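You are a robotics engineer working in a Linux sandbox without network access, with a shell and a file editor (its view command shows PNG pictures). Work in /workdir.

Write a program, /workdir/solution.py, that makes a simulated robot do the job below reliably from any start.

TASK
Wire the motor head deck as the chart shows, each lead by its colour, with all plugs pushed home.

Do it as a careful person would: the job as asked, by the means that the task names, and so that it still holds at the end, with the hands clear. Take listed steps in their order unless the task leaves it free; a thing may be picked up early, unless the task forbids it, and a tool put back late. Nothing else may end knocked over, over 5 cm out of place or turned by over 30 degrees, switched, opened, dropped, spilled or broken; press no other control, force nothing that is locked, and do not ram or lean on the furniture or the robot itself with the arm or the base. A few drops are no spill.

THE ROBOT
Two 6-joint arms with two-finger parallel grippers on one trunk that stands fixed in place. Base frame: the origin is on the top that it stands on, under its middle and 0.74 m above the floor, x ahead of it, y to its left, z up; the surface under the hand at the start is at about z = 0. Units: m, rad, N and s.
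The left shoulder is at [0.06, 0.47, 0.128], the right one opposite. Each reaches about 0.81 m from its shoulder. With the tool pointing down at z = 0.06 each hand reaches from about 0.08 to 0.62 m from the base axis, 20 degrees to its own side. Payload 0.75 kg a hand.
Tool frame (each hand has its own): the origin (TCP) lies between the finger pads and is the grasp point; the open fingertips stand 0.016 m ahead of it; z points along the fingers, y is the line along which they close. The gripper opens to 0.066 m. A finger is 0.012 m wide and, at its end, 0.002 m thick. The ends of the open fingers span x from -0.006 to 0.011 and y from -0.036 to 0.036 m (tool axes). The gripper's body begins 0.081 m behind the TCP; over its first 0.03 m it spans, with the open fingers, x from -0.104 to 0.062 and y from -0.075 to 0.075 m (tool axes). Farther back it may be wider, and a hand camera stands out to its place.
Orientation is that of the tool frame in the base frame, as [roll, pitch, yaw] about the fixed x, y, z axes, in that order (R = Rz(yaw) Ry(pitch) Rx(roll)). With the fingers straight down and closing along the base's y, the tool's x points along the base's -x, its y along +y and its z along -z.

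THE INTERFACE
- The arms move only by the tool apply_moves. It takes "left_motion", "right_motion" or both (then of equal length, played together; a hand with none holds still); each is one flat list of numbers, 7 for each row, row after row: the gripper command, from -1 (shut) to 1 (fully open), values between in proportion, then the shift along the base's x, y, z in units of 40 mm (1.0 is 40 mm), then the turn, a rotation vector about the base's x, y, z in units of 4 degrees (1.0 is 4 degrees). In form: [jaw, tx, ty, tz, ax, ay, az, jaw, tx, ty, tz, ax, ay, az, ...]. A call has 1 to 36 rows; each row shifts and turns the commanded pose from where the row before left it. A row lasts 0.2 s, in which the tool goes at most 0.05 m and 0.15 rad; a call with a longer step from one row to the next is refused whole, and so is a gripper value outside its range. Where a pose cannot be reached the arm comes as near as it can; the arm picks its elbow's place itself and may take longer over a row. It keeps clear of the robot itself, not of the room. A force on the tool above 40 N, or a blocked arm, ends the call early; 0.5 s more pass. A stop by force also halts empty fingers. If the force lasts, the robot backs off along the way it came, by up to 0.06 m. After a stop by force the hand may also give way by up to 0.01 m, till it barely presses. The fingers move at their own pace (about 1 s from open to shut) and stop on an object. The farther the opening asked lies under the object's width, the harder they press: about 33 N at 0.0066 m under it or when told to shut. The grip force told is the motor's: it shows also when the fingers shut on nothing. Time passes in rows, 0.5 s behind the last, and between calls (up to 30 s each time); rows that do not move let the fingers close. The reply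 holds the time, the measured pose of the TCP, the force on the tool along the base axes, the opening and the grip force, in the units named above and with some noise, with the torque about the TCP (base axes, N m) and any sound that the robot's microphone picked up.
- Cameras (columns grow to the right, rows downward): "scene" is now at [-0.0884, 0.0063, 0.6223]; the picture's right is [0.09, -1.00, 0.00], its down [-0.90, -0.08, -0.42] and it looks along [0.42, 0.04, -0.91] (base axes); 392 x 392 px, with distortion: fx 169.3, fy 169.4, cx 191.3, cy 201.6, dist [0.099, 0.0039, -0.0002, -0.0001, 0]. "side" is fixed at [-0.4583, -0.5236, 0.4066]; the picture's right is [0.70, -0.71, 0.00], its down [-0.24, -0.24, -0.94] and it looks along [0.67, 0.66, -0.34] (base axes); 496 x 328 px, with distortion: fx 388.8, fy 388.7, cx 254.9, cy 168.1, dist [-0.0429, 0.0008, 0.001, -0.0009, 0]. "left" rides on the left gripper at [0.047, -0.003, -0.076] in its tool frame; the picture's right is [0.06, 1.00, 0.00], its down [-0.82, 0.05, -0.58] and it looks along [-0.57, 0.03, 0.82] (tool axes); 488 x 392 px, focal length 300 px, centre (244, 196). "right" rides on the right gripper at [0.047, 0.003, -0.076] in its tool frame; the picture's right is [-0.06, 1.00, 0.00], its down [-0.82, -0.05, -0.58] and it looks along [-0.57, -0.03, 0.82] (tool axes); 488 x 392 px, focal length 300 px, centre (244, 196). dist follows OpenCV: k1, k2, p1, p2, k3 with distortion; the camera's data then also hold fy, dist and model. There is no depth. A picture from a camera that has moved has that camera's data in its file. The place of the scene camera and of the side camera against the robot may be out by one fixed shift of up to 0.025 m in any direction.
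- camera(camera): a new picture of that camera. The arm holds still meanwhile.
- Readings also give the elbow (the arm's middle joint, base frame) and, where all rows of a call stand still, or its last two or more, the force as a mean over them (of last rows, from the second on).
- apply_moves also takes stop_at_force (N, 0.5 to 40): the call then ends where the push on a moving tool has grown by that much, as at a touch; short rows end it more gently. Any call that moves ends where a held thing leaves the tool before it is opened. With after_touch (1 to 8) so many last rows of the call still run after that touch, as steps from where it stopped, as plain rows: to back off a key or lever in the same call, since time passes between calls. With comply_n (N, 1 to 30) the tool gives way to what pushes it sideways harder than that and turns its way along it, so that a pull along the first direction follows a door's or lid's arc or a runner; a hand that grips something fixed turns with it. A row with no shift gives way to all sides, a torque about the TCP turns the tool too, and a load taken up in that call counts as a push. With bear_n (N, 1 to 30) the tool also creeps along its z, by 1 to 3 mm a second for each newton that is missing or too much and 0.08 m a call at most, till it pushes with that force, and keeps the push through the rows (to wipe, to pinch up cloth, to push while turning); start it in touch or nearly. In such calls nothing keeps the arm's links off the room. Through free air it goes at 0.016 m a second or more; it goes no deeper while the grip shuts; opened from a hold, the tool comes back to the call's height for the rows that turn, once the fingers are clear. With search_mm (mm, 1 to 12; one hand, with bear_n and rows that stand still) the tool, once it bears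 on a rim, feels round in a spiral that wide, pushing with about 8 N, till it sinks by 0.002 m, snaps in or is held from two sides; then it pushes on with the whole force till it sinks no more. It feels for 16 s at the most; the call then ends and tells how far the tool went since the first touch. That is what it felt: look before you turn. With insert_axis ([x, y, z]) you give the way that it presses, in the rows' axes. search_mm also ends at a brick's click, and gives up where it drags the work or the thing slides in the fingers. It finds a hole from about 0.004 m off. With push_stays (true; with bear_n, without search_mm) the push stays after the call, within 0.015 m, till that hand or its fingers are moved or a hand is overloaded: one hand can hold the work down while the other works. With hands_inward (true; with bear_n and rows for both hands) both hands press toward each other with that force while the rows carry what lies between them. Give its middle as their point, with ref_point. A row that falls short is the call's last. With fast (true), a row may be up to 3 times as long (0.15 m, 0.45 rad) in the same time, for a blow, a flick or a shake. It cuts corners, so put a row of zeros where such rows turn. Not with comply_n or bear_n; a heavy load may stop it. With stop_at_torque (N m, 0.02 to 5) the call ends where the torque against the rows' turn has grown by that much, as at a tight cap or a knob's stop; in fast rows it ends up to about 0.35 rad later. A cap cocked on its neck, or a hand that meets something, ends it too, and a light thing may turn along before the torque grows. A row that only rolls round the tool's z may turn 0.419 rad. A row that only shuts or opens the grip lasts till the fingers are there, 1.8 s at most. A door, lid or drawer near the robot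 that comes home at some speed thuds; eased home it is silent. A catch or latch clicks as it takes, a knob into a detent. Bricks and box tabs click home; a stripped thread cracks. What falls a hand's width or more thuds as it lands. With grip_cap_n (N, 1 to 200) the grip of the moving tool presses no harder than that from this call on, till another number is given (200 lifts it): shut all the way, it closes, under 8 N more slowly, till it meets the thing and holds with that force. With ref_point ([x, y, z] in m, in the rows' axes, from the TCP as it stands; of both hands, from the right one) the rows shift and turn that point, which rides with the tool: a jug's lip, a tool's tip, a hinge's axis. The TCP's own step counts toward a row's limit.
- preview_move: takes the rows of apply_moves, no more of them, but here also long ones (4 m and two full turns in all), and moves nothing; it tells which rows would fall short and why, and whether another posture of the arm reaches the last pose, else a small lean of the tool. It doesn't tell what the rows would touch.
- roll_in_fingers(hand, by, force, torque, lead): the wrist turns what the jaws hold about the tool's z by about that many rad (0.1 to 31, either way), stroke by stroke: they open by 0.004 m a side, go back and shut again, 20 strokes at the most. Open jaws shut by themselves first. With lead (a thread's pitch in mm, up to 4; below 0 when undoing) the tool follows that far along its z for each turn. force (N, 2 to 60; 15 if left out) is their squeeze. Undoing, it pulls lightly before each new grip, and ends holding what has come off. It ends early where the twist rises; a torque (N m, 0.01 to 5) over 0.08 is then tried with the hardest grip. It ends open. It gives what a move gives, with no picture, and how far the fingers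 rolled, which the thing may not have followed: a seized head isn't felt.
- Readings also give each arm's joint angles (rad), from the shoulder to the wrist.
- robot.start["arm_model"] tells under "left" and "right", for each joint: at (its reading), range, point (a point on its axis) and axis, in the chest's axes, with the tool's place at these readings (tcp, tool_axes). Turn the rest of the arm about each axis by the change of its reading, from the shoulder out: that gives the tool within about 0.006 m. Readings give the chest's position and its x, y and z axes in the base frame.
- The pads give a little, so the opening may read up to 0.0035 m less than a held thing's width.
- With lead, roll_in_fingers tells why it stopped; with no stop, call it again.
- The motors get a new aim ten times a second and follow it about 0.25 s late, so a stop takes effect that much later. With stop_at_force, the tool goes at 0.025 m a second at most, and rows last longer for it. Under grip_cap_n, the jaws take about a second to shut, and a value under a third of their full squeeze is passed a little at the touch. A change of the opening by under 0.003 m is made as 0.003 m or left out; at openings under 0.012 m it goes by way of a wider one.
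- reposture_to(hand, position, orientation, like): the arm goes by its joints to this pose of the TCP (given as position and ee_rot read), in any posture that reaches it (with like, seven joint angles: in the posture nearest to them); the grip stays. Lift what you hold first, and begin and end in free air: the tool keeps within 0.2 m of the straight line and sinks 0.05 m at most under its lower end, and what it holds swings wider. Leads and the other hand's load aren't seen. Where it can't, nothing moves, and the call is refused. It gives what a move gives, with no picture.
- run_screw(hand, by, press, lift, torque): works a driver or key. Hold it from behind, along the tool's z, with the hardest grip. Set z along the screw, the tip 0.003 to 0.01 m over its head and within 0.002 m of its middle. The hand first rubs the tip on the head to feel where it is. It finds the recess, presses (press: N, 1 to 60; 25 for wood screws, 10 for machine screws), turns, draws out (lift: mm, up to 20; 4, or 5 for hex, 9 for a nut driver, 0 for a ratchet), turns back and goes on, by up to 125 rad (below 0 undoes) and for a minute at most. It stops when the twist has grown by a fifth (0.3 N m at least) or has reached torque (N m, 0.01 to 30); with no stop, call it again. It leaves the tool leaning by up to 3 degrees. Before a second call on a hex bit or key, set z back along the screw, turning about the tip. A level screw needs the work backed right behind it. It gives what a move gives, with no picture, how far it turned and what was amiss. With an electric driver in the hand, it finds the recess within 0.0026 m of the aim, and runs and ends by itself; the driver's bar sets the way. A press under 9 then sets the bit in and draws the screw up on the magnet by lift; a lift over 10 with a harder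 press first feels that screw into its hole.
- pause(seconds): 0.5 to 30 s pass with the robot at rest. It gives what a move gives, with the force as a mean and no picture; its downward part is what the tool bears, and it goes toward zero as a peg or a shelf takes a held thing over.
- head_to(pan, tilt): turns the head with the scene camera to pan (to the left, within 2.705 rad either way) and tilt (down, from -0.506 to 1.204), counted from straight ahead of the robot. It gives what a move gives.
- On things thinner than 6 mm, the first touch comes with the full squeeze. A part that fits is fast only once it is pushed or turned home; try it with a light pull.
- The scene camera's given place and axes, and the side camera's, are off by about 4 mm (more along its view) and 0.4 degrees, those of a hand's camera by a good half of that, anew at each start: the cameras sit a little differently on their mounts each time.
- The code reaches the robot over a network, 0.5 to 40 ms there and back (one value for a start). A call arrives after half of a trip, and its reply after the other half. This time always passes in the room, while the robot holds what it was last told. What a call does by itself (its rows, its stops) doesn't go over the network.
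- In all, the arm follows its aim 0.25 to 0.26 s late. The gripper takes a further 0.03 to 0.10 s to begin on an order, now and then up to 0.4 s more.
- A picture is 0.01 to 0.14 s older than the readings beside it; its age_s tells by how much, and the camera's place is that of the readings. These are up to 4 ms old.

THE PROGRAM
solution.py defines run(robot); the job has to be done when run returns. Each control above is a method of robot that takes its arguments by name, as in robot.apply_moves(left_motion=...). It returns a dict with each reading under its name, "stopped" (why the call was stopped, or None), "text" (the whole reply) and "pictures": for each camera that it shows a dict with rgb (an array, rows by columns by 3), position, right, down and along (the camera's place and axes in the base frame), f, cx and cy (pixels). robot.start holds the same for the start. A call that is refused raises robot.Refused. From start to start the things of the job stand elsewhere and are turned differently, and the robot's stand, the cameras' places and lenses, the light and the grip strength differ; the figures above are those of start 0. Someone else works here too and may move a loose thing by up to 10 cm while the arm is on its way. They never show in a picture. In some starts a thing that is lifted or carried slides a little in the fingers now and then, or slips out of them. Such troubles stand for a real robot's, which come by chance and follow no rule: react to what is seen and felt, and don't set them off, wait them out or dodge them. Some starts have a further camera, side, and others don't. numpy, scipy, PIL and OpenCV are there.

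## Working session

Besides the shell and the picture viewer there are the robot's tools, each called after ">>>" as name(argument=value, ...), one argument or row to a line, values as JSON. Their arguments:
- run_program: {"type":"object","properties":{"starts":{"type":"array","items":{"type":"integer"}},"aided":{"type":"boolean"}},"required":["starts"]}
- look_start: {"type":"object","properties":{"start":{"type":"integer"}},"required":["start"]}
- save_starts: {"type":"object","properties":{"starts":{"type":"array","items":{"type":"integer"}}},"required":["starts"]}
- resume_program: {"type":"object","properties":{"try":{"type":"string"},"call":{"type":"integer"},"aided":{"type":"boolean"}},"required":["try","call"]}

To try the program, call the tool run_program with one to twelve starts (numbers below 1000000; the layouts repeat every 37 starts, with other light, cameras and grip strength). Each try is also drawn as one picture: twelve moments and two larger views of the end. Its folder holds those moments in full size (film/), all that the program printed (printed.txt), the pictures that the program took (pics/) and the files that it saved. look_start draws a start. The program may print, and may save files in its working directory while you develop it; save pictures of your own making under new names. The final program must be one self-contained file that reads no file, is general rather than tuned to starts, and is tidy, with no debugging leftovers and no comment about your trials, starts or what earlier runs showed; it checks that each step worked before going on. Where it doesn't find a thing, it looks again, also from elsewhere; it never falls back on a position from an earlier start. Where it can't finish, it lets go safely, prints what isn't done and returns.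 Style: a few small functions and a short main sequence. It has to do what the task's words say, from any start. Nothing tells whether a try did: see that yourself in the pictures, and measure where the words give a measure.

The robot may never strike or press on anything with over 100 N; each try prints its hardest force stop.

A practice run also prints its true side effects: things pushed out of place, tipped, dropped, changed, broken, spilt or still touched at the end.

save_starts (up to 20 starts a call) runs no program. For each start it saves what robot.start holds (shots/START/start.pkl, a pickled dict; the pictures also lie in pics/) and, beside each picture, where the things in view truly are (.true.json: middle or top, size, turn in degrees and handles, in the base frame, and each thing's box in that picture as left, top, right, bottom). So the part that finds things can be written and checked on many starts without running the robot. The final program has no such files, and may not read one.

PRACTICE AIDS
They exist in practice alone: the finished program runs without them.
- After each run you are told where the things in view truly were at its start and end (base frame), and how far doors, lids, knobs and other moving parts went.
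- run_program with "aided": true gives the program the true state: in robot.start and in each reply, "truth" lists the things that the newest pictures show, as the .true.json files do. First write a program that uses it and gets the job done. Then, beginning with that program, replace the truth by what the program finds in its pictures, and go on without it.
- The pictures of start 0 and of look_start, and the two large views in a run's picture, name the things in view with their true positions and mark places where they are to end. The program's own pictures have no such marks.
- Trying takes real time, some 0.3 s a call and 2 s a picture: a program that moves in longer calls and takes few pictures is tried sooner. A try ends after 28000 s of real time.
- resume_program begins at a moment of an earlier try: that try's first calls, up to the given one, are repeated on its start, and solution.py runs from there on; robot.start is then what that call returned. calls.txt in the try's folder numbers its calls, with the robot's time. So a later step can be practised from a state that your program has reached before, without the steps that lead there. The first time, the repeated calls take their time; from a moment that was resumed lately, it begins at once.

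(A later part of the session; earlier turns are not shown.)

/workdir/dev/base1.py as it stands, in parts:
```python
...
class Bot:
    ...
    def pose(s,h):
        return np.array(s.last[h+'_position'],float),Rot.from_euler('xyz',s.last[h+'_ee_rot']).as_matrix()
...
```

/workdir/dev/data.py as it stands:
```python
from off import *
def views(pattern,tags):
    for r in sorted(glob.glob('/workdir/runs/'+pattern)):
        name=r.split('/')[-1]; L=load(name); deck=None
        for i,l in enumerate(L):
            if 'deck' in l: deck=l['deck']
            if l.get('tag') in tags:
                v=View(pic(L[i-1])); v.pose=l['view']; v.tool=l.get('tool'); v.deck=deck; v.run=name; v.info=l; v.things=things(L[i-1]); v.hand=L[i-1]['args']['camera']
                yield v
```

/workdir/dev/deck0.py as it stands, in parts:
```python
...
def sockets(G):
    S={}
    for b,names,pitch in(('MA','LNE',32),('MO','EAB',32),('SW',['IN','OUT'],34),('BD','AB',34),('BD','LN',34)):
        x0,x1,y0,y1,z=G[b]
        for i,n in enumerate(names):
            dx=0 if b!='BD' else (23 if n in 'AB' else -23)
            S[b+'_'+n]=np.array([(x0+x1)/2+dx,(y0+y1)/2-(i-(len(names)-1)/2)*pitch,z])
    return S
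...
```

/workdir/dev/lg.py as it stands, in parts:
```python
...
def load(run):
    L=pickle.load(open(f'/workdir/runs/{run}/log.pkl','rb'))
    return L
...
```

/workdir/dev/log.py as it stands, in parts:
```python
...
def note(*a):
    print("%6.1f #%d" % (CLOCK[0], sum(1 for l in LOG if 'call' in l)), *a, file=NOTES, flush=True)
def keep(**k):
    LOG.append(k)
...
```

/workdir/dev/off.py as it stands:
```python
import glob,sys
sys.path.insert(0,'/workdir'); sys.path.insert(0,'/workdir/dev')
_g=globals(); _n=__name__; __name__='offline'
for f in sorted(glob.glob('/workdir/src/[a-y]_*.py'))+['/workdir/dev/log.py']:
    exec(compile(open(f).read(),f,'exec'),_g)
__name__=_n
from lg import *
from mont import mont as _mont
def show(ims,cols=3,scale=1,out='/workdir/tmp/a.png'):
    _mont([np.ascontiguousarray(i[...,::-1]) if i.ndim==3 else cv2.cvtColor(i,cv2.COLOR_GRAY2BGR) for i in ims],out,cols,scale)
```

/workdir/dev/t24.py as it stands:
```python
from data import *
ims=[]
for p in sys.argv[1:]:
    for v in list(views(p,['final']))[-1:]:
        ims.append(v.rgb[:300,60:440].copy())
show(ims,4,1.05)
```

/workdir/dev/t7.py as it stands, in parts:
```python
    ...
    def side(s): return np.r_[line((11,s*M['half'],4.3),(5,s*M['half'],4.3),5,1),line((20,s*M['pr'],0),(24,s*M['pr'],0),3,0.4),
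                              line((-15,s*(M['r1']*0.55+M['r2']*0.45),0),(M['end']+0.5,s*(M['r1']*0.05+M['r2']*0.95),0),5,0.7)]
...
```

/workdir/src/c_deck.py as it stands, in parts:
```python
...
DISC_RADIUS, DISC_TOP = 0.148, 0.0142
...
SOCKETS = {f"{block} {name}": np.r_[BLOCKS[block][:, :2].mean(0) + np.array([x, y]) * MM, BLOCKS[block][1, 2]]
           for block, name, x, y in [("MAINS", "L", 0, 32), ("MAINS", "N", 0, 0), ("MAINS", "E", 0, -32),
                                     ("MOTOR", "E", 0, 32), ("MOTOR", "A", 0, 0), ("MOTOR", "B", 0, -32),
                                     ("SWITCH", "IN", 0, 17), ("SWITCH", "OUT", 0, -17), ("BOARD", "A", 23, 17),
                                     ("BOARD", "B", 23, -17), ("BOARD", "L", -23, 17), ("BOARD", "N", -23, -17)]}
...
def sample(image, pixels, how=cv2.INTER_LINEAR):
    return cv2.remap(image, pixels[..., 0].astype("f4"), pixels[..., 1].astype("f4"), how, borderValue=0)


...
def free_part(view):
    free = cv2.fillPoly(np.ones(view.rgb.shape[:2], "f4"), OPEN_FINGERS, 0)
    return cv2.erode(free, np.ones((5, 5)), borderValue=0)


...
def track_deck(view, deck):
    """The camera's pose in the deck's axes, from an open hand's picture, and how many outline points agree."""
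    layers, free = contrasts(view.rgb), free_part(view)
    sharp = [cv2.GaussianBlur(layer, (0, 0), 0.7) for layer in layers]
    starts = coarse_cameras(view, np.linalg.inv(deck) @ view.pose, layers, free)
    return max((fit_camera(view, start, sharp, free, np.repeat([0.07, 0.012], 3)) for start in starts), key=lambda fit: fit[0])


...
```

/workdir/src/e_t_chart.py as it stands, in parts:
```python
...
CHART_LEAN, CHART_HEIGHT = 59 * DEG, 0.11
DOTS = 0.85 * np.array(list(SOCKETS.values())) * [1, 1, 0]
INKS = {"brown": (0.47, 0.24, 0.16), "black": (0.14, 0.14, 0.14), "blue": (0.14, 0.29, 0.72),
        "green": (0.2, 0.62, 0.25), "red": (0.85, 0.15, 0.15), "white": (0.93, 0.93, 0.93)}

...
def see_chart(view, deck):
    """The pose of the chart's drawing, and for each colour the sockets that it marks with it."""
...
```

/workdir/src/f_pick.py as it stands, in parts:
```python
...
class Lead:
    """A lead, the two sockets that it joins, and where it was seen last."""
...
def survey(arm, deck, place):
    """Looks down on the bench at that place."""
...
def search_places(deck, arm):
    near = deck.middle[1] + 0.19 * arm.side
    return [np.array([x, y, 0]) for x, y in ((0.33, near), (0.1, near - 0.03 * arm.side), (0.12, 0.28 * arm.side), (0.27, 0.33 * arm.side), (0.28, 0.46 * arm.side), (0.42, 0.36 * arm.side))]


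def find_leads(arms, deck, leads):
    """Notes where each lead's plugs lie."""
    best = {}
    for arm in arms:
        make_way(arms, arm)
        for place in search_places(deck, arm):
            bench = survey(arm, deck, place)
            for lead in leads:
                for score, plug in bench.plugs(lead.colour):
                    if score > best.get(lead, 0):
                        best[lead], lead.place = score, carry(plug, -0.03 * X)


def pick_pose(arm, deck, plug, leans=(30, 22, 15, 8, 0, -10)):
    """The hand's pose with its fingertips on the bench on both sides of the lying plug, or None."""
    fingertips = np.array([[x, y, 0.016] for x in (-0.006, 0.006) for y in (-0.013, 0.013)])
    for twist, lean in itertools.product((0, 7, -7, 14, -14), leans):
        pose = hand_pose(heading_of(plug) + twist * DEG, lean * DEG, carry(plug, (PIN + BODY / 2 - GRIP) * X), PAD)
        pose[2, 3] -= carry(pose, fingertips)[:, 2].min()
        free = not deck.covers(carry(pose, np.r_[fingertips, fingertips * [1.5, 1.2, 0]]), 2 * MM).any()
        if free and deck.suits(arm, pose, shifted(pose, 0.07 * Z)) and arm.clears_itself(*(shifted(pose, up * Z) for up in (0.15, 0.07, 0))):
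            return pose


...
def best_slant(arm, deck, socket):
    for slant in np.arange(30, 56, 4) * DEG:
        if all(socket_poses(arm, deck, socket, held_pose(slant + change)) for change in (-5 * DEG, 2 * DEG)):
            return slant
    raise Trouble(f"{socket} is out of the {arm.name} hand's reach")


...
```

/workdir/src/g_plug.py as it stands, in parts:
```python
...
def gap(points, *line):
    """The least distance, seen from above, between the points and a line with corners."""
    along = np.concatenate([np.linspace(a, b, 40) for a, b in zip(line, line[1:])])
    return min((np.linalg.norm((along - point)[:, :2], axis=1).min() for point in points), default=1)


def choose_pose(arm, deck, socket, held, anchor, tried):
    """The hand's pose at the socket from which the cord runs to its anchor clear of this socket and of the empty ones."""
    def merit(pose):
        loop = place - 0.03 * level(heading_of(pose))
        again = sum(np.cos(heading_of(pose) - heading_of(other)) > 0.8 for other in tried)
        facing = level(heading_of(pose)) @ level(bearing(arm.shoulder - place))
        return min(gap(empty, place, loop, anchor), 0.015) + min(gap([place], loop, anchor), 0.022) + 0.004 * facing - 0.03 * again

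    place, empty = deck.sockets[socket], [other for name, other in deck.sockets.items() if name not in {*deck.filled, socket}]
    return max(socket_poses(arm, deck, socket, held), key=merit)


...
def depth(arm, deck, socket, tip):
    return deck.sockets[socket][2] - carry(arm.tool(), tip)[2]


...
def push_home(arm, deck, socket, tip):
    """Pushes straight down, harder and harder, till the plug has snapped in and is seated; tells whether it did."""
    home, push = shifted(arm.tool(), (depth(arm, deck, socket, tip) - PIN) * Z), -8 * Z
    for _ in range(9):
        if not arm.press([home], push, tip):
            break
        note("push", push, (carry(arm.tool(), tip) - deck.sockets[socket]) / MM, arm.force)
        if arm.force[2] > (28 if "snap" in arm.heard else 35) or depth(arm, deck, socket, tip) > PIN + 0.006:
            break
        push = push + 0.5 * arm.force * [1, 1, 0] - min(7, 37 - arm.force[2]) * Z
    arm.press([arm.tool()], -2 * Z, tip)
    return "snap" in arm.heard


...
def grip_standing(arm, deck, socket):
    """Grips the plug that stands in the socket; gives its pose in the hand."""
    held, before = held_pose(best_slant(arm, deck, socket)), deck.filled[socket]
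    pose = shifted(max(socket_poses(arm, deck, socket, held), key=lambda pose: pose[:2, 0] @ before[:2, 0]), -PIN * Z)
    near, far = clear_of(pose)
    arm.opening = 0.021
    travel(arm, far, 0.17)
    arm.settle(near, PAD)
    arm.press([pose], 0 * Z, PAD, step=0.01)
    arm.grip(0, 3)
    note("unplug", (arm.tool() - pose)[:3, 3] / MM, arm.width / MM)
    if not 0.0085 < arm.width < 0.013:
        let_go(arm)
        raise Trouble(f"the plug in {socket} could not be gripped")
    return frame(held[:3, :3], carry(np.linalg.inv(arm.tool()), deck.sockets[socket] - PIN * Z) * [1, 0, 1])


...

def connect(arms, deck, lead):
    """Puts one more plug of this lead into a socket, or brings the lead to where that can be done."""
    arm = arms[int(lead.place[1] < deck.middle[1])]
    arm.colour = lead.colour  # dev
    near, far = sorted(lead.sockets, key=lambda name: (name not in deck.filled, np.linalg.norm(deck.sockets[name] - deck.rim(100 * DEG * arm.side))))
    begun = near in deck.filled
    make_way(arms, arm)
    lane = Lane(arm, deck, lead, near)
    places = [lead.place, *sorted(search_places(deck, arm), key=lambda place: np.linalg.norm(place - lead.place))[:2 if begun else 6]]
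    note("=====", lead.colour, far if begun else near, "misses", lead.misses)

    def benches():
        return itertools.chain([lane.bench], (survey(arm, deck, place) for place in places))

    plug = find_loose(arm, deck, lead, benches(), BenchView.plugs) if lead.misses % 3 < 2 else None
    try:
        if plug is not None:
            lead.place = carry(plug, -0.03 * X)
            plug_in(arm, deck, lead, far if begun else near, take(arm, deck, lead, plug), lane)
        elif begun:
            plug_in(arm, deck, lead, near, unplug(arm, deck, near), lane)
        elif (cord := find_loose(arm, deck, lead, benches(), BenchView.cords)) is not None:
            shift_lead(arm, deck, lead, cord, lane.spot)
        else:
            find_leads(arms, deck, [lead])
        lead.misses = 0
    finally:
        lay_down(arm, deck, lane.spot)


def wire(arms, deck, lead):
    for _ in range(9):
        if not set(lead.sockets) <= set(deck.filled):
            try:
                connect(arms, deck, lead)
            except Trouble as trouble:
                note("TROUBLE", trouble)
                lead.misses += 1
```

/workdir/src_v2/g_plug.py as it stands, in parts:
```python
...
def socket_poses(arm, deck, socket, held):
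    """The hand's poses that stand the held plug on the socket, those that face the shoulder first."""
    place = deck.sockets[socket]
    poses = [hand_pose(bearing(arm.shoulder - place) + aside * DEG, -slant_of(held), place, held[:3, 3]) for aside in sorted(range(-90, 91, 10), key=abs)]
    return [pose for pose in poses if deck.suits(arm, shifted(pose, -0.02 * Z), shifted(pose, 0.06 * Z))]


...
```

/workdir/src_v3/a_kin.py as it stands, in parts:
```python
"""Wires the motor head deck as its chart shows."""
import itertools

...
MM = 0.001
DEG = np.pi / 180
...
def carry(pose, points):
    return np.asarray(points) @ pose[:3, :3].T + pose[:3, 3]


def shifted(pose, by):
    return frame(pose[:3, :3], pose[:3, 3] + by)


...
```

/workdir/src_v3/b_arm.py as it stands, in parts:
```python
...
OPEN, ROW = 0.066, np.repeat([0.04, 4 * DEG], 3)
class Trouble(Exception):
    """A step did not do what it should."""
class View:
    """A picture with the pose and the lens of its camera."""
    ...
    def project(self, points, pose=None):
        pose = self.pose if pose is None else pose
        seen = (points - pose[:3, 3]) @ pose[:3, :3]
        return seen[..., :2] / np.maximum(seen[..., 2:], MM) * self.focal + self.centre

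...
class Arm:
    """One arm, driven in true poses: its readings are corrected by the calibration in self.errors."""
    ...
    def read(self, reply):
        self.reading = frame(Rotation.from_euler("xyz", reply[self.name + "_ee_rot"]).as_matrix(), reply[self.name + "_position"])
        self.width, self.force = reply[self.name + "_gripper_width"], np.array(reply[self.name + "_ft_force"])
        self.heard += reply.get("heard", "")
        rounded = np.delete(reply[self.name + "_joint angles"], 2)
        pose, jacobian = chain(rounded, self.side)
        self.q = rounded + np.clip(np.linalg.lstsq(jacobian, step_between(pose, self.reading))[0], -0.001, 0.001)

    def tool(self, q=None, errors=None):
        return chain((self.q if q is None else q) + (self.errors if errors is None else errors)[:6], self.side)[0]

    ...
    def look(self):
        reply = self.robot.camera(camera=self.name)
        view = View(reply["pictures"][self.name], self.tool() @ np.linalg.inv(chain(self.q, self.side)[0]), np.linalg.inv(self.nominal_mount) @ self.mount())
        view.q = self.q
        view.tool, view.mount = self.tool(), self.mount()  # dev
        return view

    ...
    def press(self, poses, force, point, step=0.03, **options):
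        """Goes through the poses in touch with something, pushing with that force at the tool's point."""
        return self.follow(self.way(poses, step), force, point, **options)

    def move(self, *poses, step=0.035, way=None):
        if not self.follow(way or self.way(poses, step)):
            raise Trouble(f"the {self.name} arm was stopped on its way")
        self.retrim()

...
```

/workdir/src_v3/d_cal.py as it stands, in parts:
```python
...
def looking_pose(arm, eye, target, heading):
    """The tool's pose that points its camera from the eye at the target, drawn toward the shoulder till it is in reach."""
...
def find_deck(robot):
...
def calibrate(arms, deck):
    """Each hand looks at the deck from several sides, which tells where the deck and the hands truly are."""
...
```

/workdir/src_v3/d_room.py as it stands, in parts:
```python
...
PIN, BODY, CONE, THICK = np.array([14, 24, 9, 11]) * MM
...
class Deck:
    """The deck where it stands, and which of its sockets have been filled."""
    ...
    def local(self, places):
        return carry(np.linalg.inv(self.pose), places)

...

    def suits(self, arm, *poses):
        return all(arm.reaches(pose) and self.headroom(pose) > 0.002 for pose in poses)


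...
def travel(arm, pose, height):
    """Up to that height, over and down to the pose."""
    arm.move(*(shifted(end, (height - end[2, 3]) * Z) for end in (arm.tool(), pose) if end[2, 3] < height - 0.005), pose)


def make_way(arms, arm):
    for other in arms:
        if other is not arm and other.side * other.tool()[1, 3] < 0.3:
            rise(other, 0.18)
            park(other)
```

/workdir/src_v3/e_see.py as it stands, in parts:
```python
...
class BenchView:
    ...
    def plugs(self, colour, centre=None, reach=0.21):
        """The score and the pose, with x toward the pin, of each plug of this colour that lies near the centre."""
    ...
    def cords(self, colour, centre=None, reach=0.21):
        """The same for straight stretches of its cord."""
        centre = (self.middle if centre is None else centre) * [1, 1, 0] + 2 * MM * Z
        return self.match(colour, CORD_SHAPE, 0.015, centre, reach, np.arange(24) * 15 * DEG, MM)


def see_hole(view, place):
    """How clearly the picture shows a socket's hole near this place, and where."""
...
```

View /workdir/tmp/a.png

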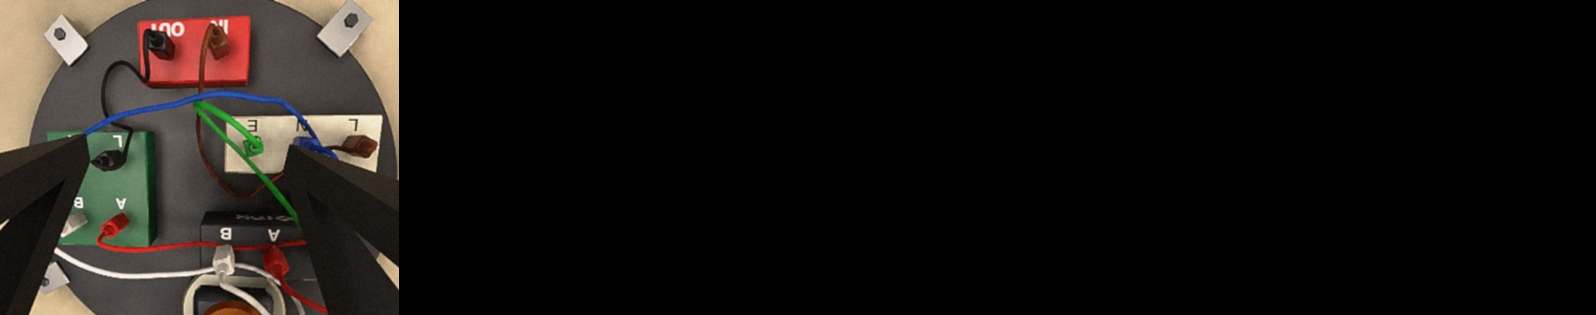

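```bash
cd /workdir/dev; python3 t24.py 027_start4 027_start5 027_start7 027_start8 027_start9 027_start10 027_start11 027_start12; grep -h -B3 -e "over MOTOR A" -e "over MOTOR B" ../runs/027_*/notes.txt | grep -e route -e over | cut -c1-80 | head -50
```

```text
 608.0 #526 route -60
 614.9 #529 over MOTOR A 0.96 [-1.   1.4] (array([318.,   5.,  93.]), -49.0, 4)
 798.5 #707 route -40
 807.0 #710 over MOTOR B 0.96 [-0.6  1.4] None
 480.8 #423 route -10
 491.5 #427 over MOTOR A 0.89 [-0.2 -1.4] (array([371., 155.,  90.]), 142.0, 22)
 587.0 #531 route -30
 595.2 #534 over MOTOR A 0.97 [ 0.4 -0.2] (array([371., 156.,  86.]), 158.0, 2)
 873.9 #780 route -40
 881.8 #783 over MOTOR B 0.94 [ 0.4 -0.2] None
 573.1 #492 route -60
 579.9 #495 over MOTOR A 0.91 [ 0.8 -0.2] (array([320.,   5.,  92.]), 90.0, 0)
 664.6 #580 route -40
 673.1 #583 over MOTOR B 0.93 [ 0.2 -0.4] None
 384.9 #321 route -70
 392.0 #324 over MOTOR A 0.7 [-1.8  0.2] (array([217.,   5.,  94.]), -47.0, 4)
 776.6 #705 route -50
 784.0 #708 over MOTOR B 0.6 [-1.8  0. ] None
 359.5 #320 route -50
 367.3 #323 over MOTOR A 0.54 [ 0.6 -3.2] (array([368.,  56.,  92.]), -47.0, 2)
 558.8 #503 route -40
 567.1 #506 over MOTOR B 0.97 [-0.6  0.2] None
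 360.4 #327 route -60
 367.4 #330 over MOTOR A 0.98 [0.2 1.2] (array([367.,  54.,  84.]), 135.0, 2)
 446.8 #412 route -40
 453.6 #415 over MOTOR B 0.9 [-0.6  1.4] None
 500.1 #475 route 70
 510.4 #479 over MOTOR B 0.51 [-1.2  1.4] None
 255.7 #228 route -60
 263.1 #231 over MOTOR A 0.96 [ 0.2 -1. ] (array([369.,  56.,  91.]), 89.0, 1)
 553.3 #507 route -40
 561.7 #510 over MOTOR B 0.53 [-0.6 -0.6] None
 481.0 #439 route -60
 488.3 #442 over MOTOR A 0.54 [ 0.  -0.4] (array([266.,  57.,  92.]), -38.0, 4)
 666.4 #617 route -50
 674.7 #620 over MOTOR B 0.62 [ 0.2 -0.6] None
 694.5 #645 route -90
 701.1 #648 over MOTOR B 0.56 [ 0.  -0.2] None
 717.7 #671 route -10
 725.9 #674 over MOTOR B 0.63 [ 0.  -1.2] None
 757.3 #711 route 40
 767.6 #715 over MOTOR B 0.9 [0. 0.] None
 810.6 #761 route -50
 818.9 #764 over MOTOR B 0.55 [ 0.4 -0.4] None
```

View /workdir/tmp/a.png

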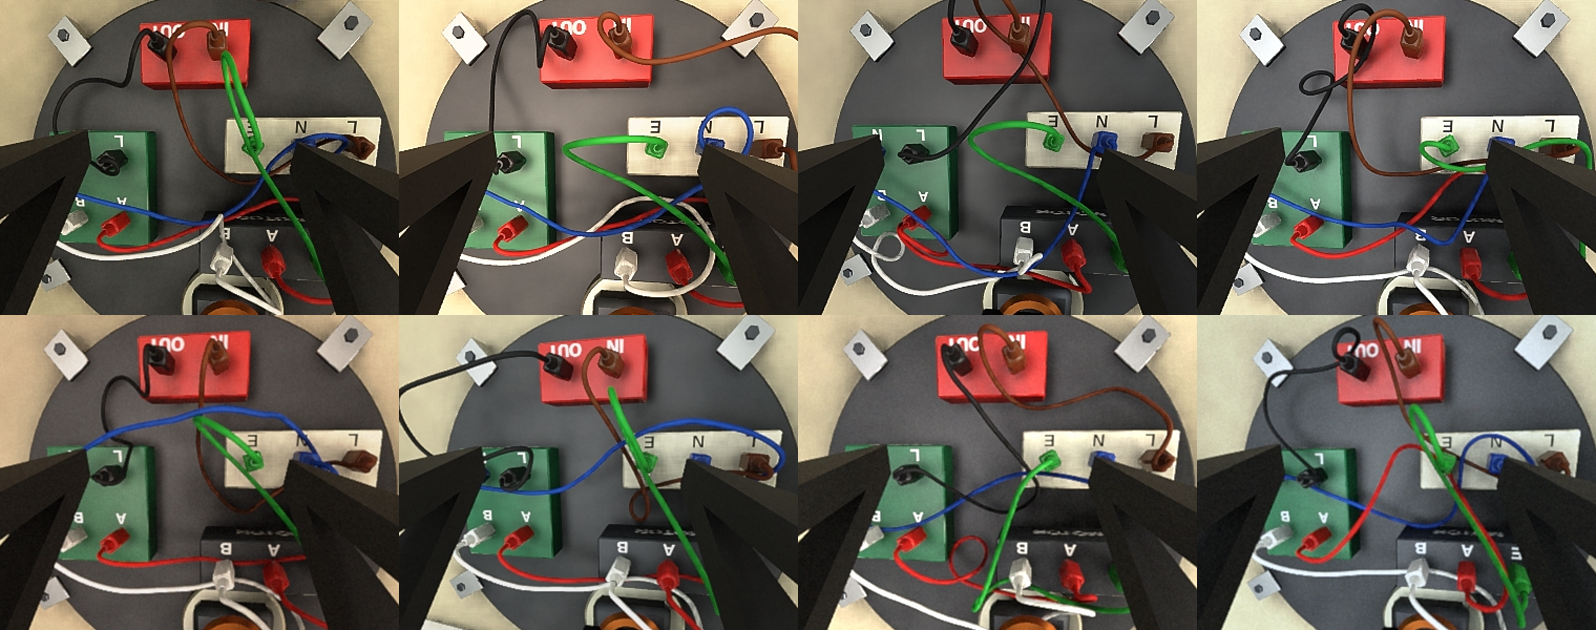

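```bash
cd /workdir/dev; cat > t65.py <<'E'
from data import *
F=[];E=[]
for v in views('027_*',['final']):
    deck=Deck(v.deck); fr=free_part(v)
    s=[see_hole(v,p)[0] for p in deck.sockets.values() if sample(fr,v.project(p)[None,None])[0,0]>0]
    F+=s
print('filled',len(F),np.sort(F)[::-1][:15])
for r in sorted(glob.glob('/workdir/runs/027_*')):
    L=load(r.split('/')[-1]); d=[l['deck'] for l in L if 'deck' in l][0]; deck=Deck(d)
    cams=[l for l in L if l.get('call')=='camera' and l['args']['camera']!='scene']
    for l in (cams[3],cams[11]):
        v=View(pic(l)); a,c=track_deck(v,d); v.pose=d@c; fr=free_part(v)
        s=[see_hole(v,p)[0] for p in deck.sockets.values() if sample(fr,v.project(p)[None,None])[0,0]>0]
        print(r[-8:],round(v.pose[2,3],2),np.array(s)); E+=s
E
python3 t65.py
```

```text
filled 113 [0.8  0.77 0.73 0.72 0.71 0.71 0.71 0.69 0.69 0.66 0.65 0.64 0.64 0.64 0.63]
_start10 0.29 [0.92 0.92 0.92 0.93 0.95 0.87 0.86 0.28 0.92]
_start10 0.28 [0.88 0.88 0.84 0.84 0.88 0.82 0.82 0.29 0.84]
_start11 0.28 [0.9  0.89 0.89 0.9  0.91 0.82 0.83 0.29 0.86]
_start11 0.28 [0.9  0.91 0.89 0.9  0.87 0.88 0.58 0.92]
_start12 0.28 [0.9  0.89 0.88 0.9  0.93 0.81 0.82 0.27 0.86]
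_start12 0.28 [0.93 0.94 0.97 0.97 0.96 0.93 0.95 0.3  0.96]
7_start4 0.28 [0.94 0.93 0.97 0.96 0.97 0.93 0.92 0.3  0.96]
7_start4 0.28 [0.88 0.88 0.83 0.87 0.89 0.8  0.79 0.28 0.86]
7_start5 0.28 [0.93 0.91 0.97 0.97 0.96 0.93 0.95 0.32 0.96]
7_start5 0.28 [0.89 0.9  0.85 0.87 0.91 0.83 0.84 0.32 0.86]
7_start7 0.28 [0.93 0.93 0.97 0.97 0.97 0.93 0.94 0.41 0.96]
7_start7 0.28 [0.9  0.9  0.88 0.88 0.93 0.83 0.83 0.45 0.85]
7_start8 0.28 [0.94 0.93 0.97 0.97 0.94 0.95 0.3  0.96]
7_start8 0.28 [0.89 0.9  0.86 0.87 0.91 0.82 0.85 0.33 0.86]
7_start9 0.28 [0.9  0.9  0.88 0.9  0.91 0.83 0.8  0.34 0.87]
7_start9 0.28 [0.91 0.92 0.92 0.94 0.86 0.88 0.31 0.89]
```

```bash
cd /workdir; python3 - <<'E'
def sub(p,a,b):
    s=open(p).read(); assert s.count(a)==1,(p,a,s.count(a)); open(p,'w').write(s.replace(a,b))
p='src/e_t_chart.py'
sub(p,'''INKS = {"brown": (0.47, 0.24, 0.16), "black": (0.14, 0.14, 0.14), "blue": (0.14, 0.29, 0.72),
        "green": (0.2, 0.62, 0.25), "red": (0.85, 0.15, 0.15), "white": (0.93, 0.93, 0.93)}''',
'''INKS = {"brown": (0.42, 0.23, 0.16), "black": (0.15, 0.15, 0.15), "blue": (0.16, 0.28, 0.63),
        "green": (0.2, 0.62, 0.24), "red": (0.73, 0.17, 0.16), "white": (0.95, 0.95, 0.95)}''')
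open(p,'a').write('''

def read_chart(arms, deck):
    """For each colour, the two sockets that the chart joins with it."""
    for arm in arms:
        make_way(arms, arm)
        middle = deck.middle + [0.26, 0.05, CHART_HEIGHT]
        for aside in (0, 0, 0.02, -0.02):
            eye = np.array([deck.middle[0] - 0.03, middle[1] + aside, 0.32])
            arm.move(looking_pose(arm, eye, middle + [0, aside, -0.05], np.pi))
            view = arm.look()
            keep(view=view.pose, tool=view.tool, tag="chart")
            pose, wiring = see_chart(view, deck)
            note("chart", wiring)
            if all(len(sockets) == 2 for sockets in wiring.values()):
                return wiring
            middle = pose[:3, 3]
    raise Trouble("the chart could not be read")
''')
p='src/d_room.py'
sub(p,'''    def suits(self''','''    def finger_room(self, pose, socket):
        """How far, up to a safe distance, the fingers stay from the other plugs' tops when they push one home from this pose."""
        tops = [carry(np.linalg.inv(pose), self.sockets[name] + (PIN + BODY + CONE) * Z) for name in self.filled if name != socket]
        return min([0.006] + [max(abs(x) - 0.018, abs(y) - 0.023) for x, y, _ in tops])

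    def suits(self''')
p='src/g_plug.py'
sub(p,'''        return min(gap(empty, place, loop, anchor), 0.015) + min(gap([place], loop, anchor), 0.022) + 0.004 * facing - 0.03 * again
''','''        cord_room = min(gap(empty, place, loop, anchor), 0.015) + min(gap([place], loop, anchor), 0.022)
        return 5 * deck.finger_room(pose, socket) + cord_room + 0.004 * facing - 0.02 * again
''')
sub(p,'''    """The hand's pose at the socket from which the cord runs to its anchor clear of this socket and of the empty ones."""''',
'''    """The hand's pose at the socket that keeps the fingers off other plugs, and the cord, on its way to its anchor, off the sockets."""''')
sub(p,'''        if not arm.press([home], push, tip):
            break
        note("push", push, (carry(arm.tool(), tip) - deck.sockets[socket]) / MM, arm.force)
        if arm.force[2] > (28 if "snap" in arm.heard else 35) or depth(arm, deck, socket, tip) > PIN + 0.006:
            break
''','''        enough = 20 if "snap" in arm.heard else 35
        if not arm.press([home], push, tip):
            break
        note("push", push, (carry(arm.tool(), tip) - deck.sockets[socket]) / MM, arm.force)
        if arm.force[2] > enough or depth(arm, deck, socket, tip) > PIN + 0.006:
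            break
''')
sub(p,'''    pose = shifted(max(socket_poses(arm, deck, socket, held), key=lambda pose: pose[:2, 0] @ before[:2, 0]), -PIN * Z)
''','''    pose = shifted(max(socket_poses(arm, deck, socket, held), key=lambda pose: 500 * deck.finger_room(pose, socket) + pose[:2, 0] @ before[:2, 0]), -PIN * Z)
''')
s=open(p).read(); i=s.index('def connect(arms'); tail=s[i:]; open(p,'w').write(s[:i].rstrip()+'\n')
tail=tail[:tail.index('def wire(')]
tail=tail.replace('''            find_leads(arms, deck, [lead])
''','''            find_leads(arms, deck, [lead])
            raise Trouble("it was not where it had been")
''')
open('src/h_job.py','w').write('''

# ---------------------------------------------------------------- the job

'''+tail+'''def unfinished(deck, leads):
    return [lead for lead in leads if not set(lead.sockets) <= set(deck.filled)]


def wire(arms, deck, lead):
    """Works on one lead till both its plugs are home, a few tries at most."""
    for _ in range(7):
        try:
            if unfinished(deck, [lead]):
                connect(arms, deck, lead)
        except Trouble as trouble:
            note("TROUBLE", trouble)
            print(f"The {lead.colour} lead needs another try: {trouble}.")
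            lead.misses += 1


def check_sockets(arms, deck):
    """Looks at the deck from four places; a socket whose hole shows twice has lost its plug."""
    holes = []
    for arm, back in itertools.product(arms, (0.06, 0.01)):
        make_way(arms, arm)
        arm.opening = OPEN
        travel(arm, looking_pose(arm, deck.middle + [-back, 0.03 * arm.side, 0.28], deck.middle + [-0.03, 0, 0.04], np.pi), 0.2)
        view = arm.look()
        keep(view=view.pose, tool=view.tool, tag="final")
        note("check", np.array([see_hole(view, place)[0] for place in deck.sockets.values()]))
        holes += [name for name, place in deck.sockets.items() if see_hole(view, place)[0] > 0.82]
    deck.filled = {name: pose for name, pose in deck.filled.items() if holes.count(name) < 2}


def wire_deck(arms, deck, leads):
    """Wires the leads, those that lie in the way beside the deck first, and comes back to any that is left."""
    for _ in range(3):
        find_leads(arms, deck, unfinished(deck, leads))
        found = [lead for lead in unfinished(deck, leads) if lead.place is not None]
        note({l.colour: (deck.local(l.place)[:2] / MM).round().tolist() for l in found})
        for lead in sorted(found, key=lambda lead: np.linalg.norm((abs(deck.local(lead.place)) - DISC_RADIUS * Y) * [0.5, 1, 0])):
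            wire(arms, deck, lead)
        check_sockets(arms, deck)
        if not unfinished(deck, leads):
            return
    raise Trouble("no plug is home in " + ", ".join(name for name in SOCKETS if name not in deck.filled))


def run(robot):
    arms = [Arm(robot, "left", 1), Arm(robot, "right", -1)]
    try:
        make_way(arms)
        deck = Deck(calibrate(arms, find_deck(robot)))
        keep(deck=deck.pose, errors=[a.errors for a in arms])
        leads = [Lead(colour, sockets, deck) for colour, sockets in read_chart(arms, deck).items()]
        wire_deck(arms, deck, leads)
        make_way(arms)
        print("Done: every plug has snapped home as the chart shows.")
    except (Trouble, robot.Refused) as trouble:
        print(f"Not done: {trouble}.")
        withdraw(arms)
''')
E
grep -n "make_way\|park(" src/*.py | cut -c1-120
```

```text
src/d_cal.py:17:def park(arm):
src/d_cal.py:66:        park(arm)
src/d_room.py:64:def make_way(arms, arm):
src/d_room.py:68:            park(other)
src/e_t_chart.py:40:        make_way(arms, arm)
src/f_pick.py:32:        make_way(arms, arm)
src/h_job.py:11:    make_way(arms, arm)
src/h_job.py:56:        make_way(arms, arm)
src/h_job.py:83:        make_way(arms)
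src/h_job.py:88:        make_way(arms)
```

```bash
cd /workdir; python3 - <<'E'
def sub(p,a,b):
    s=open(p).read(); assert s.count(a)==1,(p,a,s.count(a)); open(p,'w').write(s.replace(a,b))
p='src/f_pick.py'; s=open(p).read()
a=s.index('def find_leads'); b=s.index('def pick_pose')
s=s[:a]+'''def find_leads(arms, deck, leads):
    """Notes where each lead lies: at its clearest plug, or else at its clearest stretch of cord."""
    benches = []
    for arm in arms:
        make_way(arms, arm)
        benches += [survey(arm, deck, place) for place in search_places(deck, arm)]
    for lead in leads:
        found = [fit for bench in benches for fit in bench.plugs(lead.colour)] or [fit for bench in benches for fit in bench.cords(lead.colour)]
        if found:
            lead.place = carry(max(found, key=lambda fit: fit[0])[1], -0.03 * X)


'''+s[b:]
open(p,'w').write(s)
sub('src/f_pick.py','for change in (-5 * DEG, 2 * DEG)','for change in (-5 * DEG, 0, 2 * DEG)')
sub('src/d_room.py','''def make_way(arms, arm):
''','''def make_way(arms, arm=None):
    """Parks every hand but this one at its own side."""
''')
sub('src/a_kin.py','import itertools','import contextlib\nimport itertools')
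sub('src/h_job.py','''        make_way(arms)
        print("Done''','''        print("Done''')
sub('src/h_job.py','''        withdraw(arms)
''','''    with contextlib.suppress(Trouble, robot.Refused):
        make_way(arms)
''')
E
echo 'run=logged(run)' > dev/f8.py; ./build.sh dev/log.py dev/f8.py; ls src
```

```text
a_kin.py
b_arm.py
c_deck.py
d_cal.py
d_room.py
e_see.py
e_t_chart.py
f_pick.py
g_plug.py
h_job.py
```

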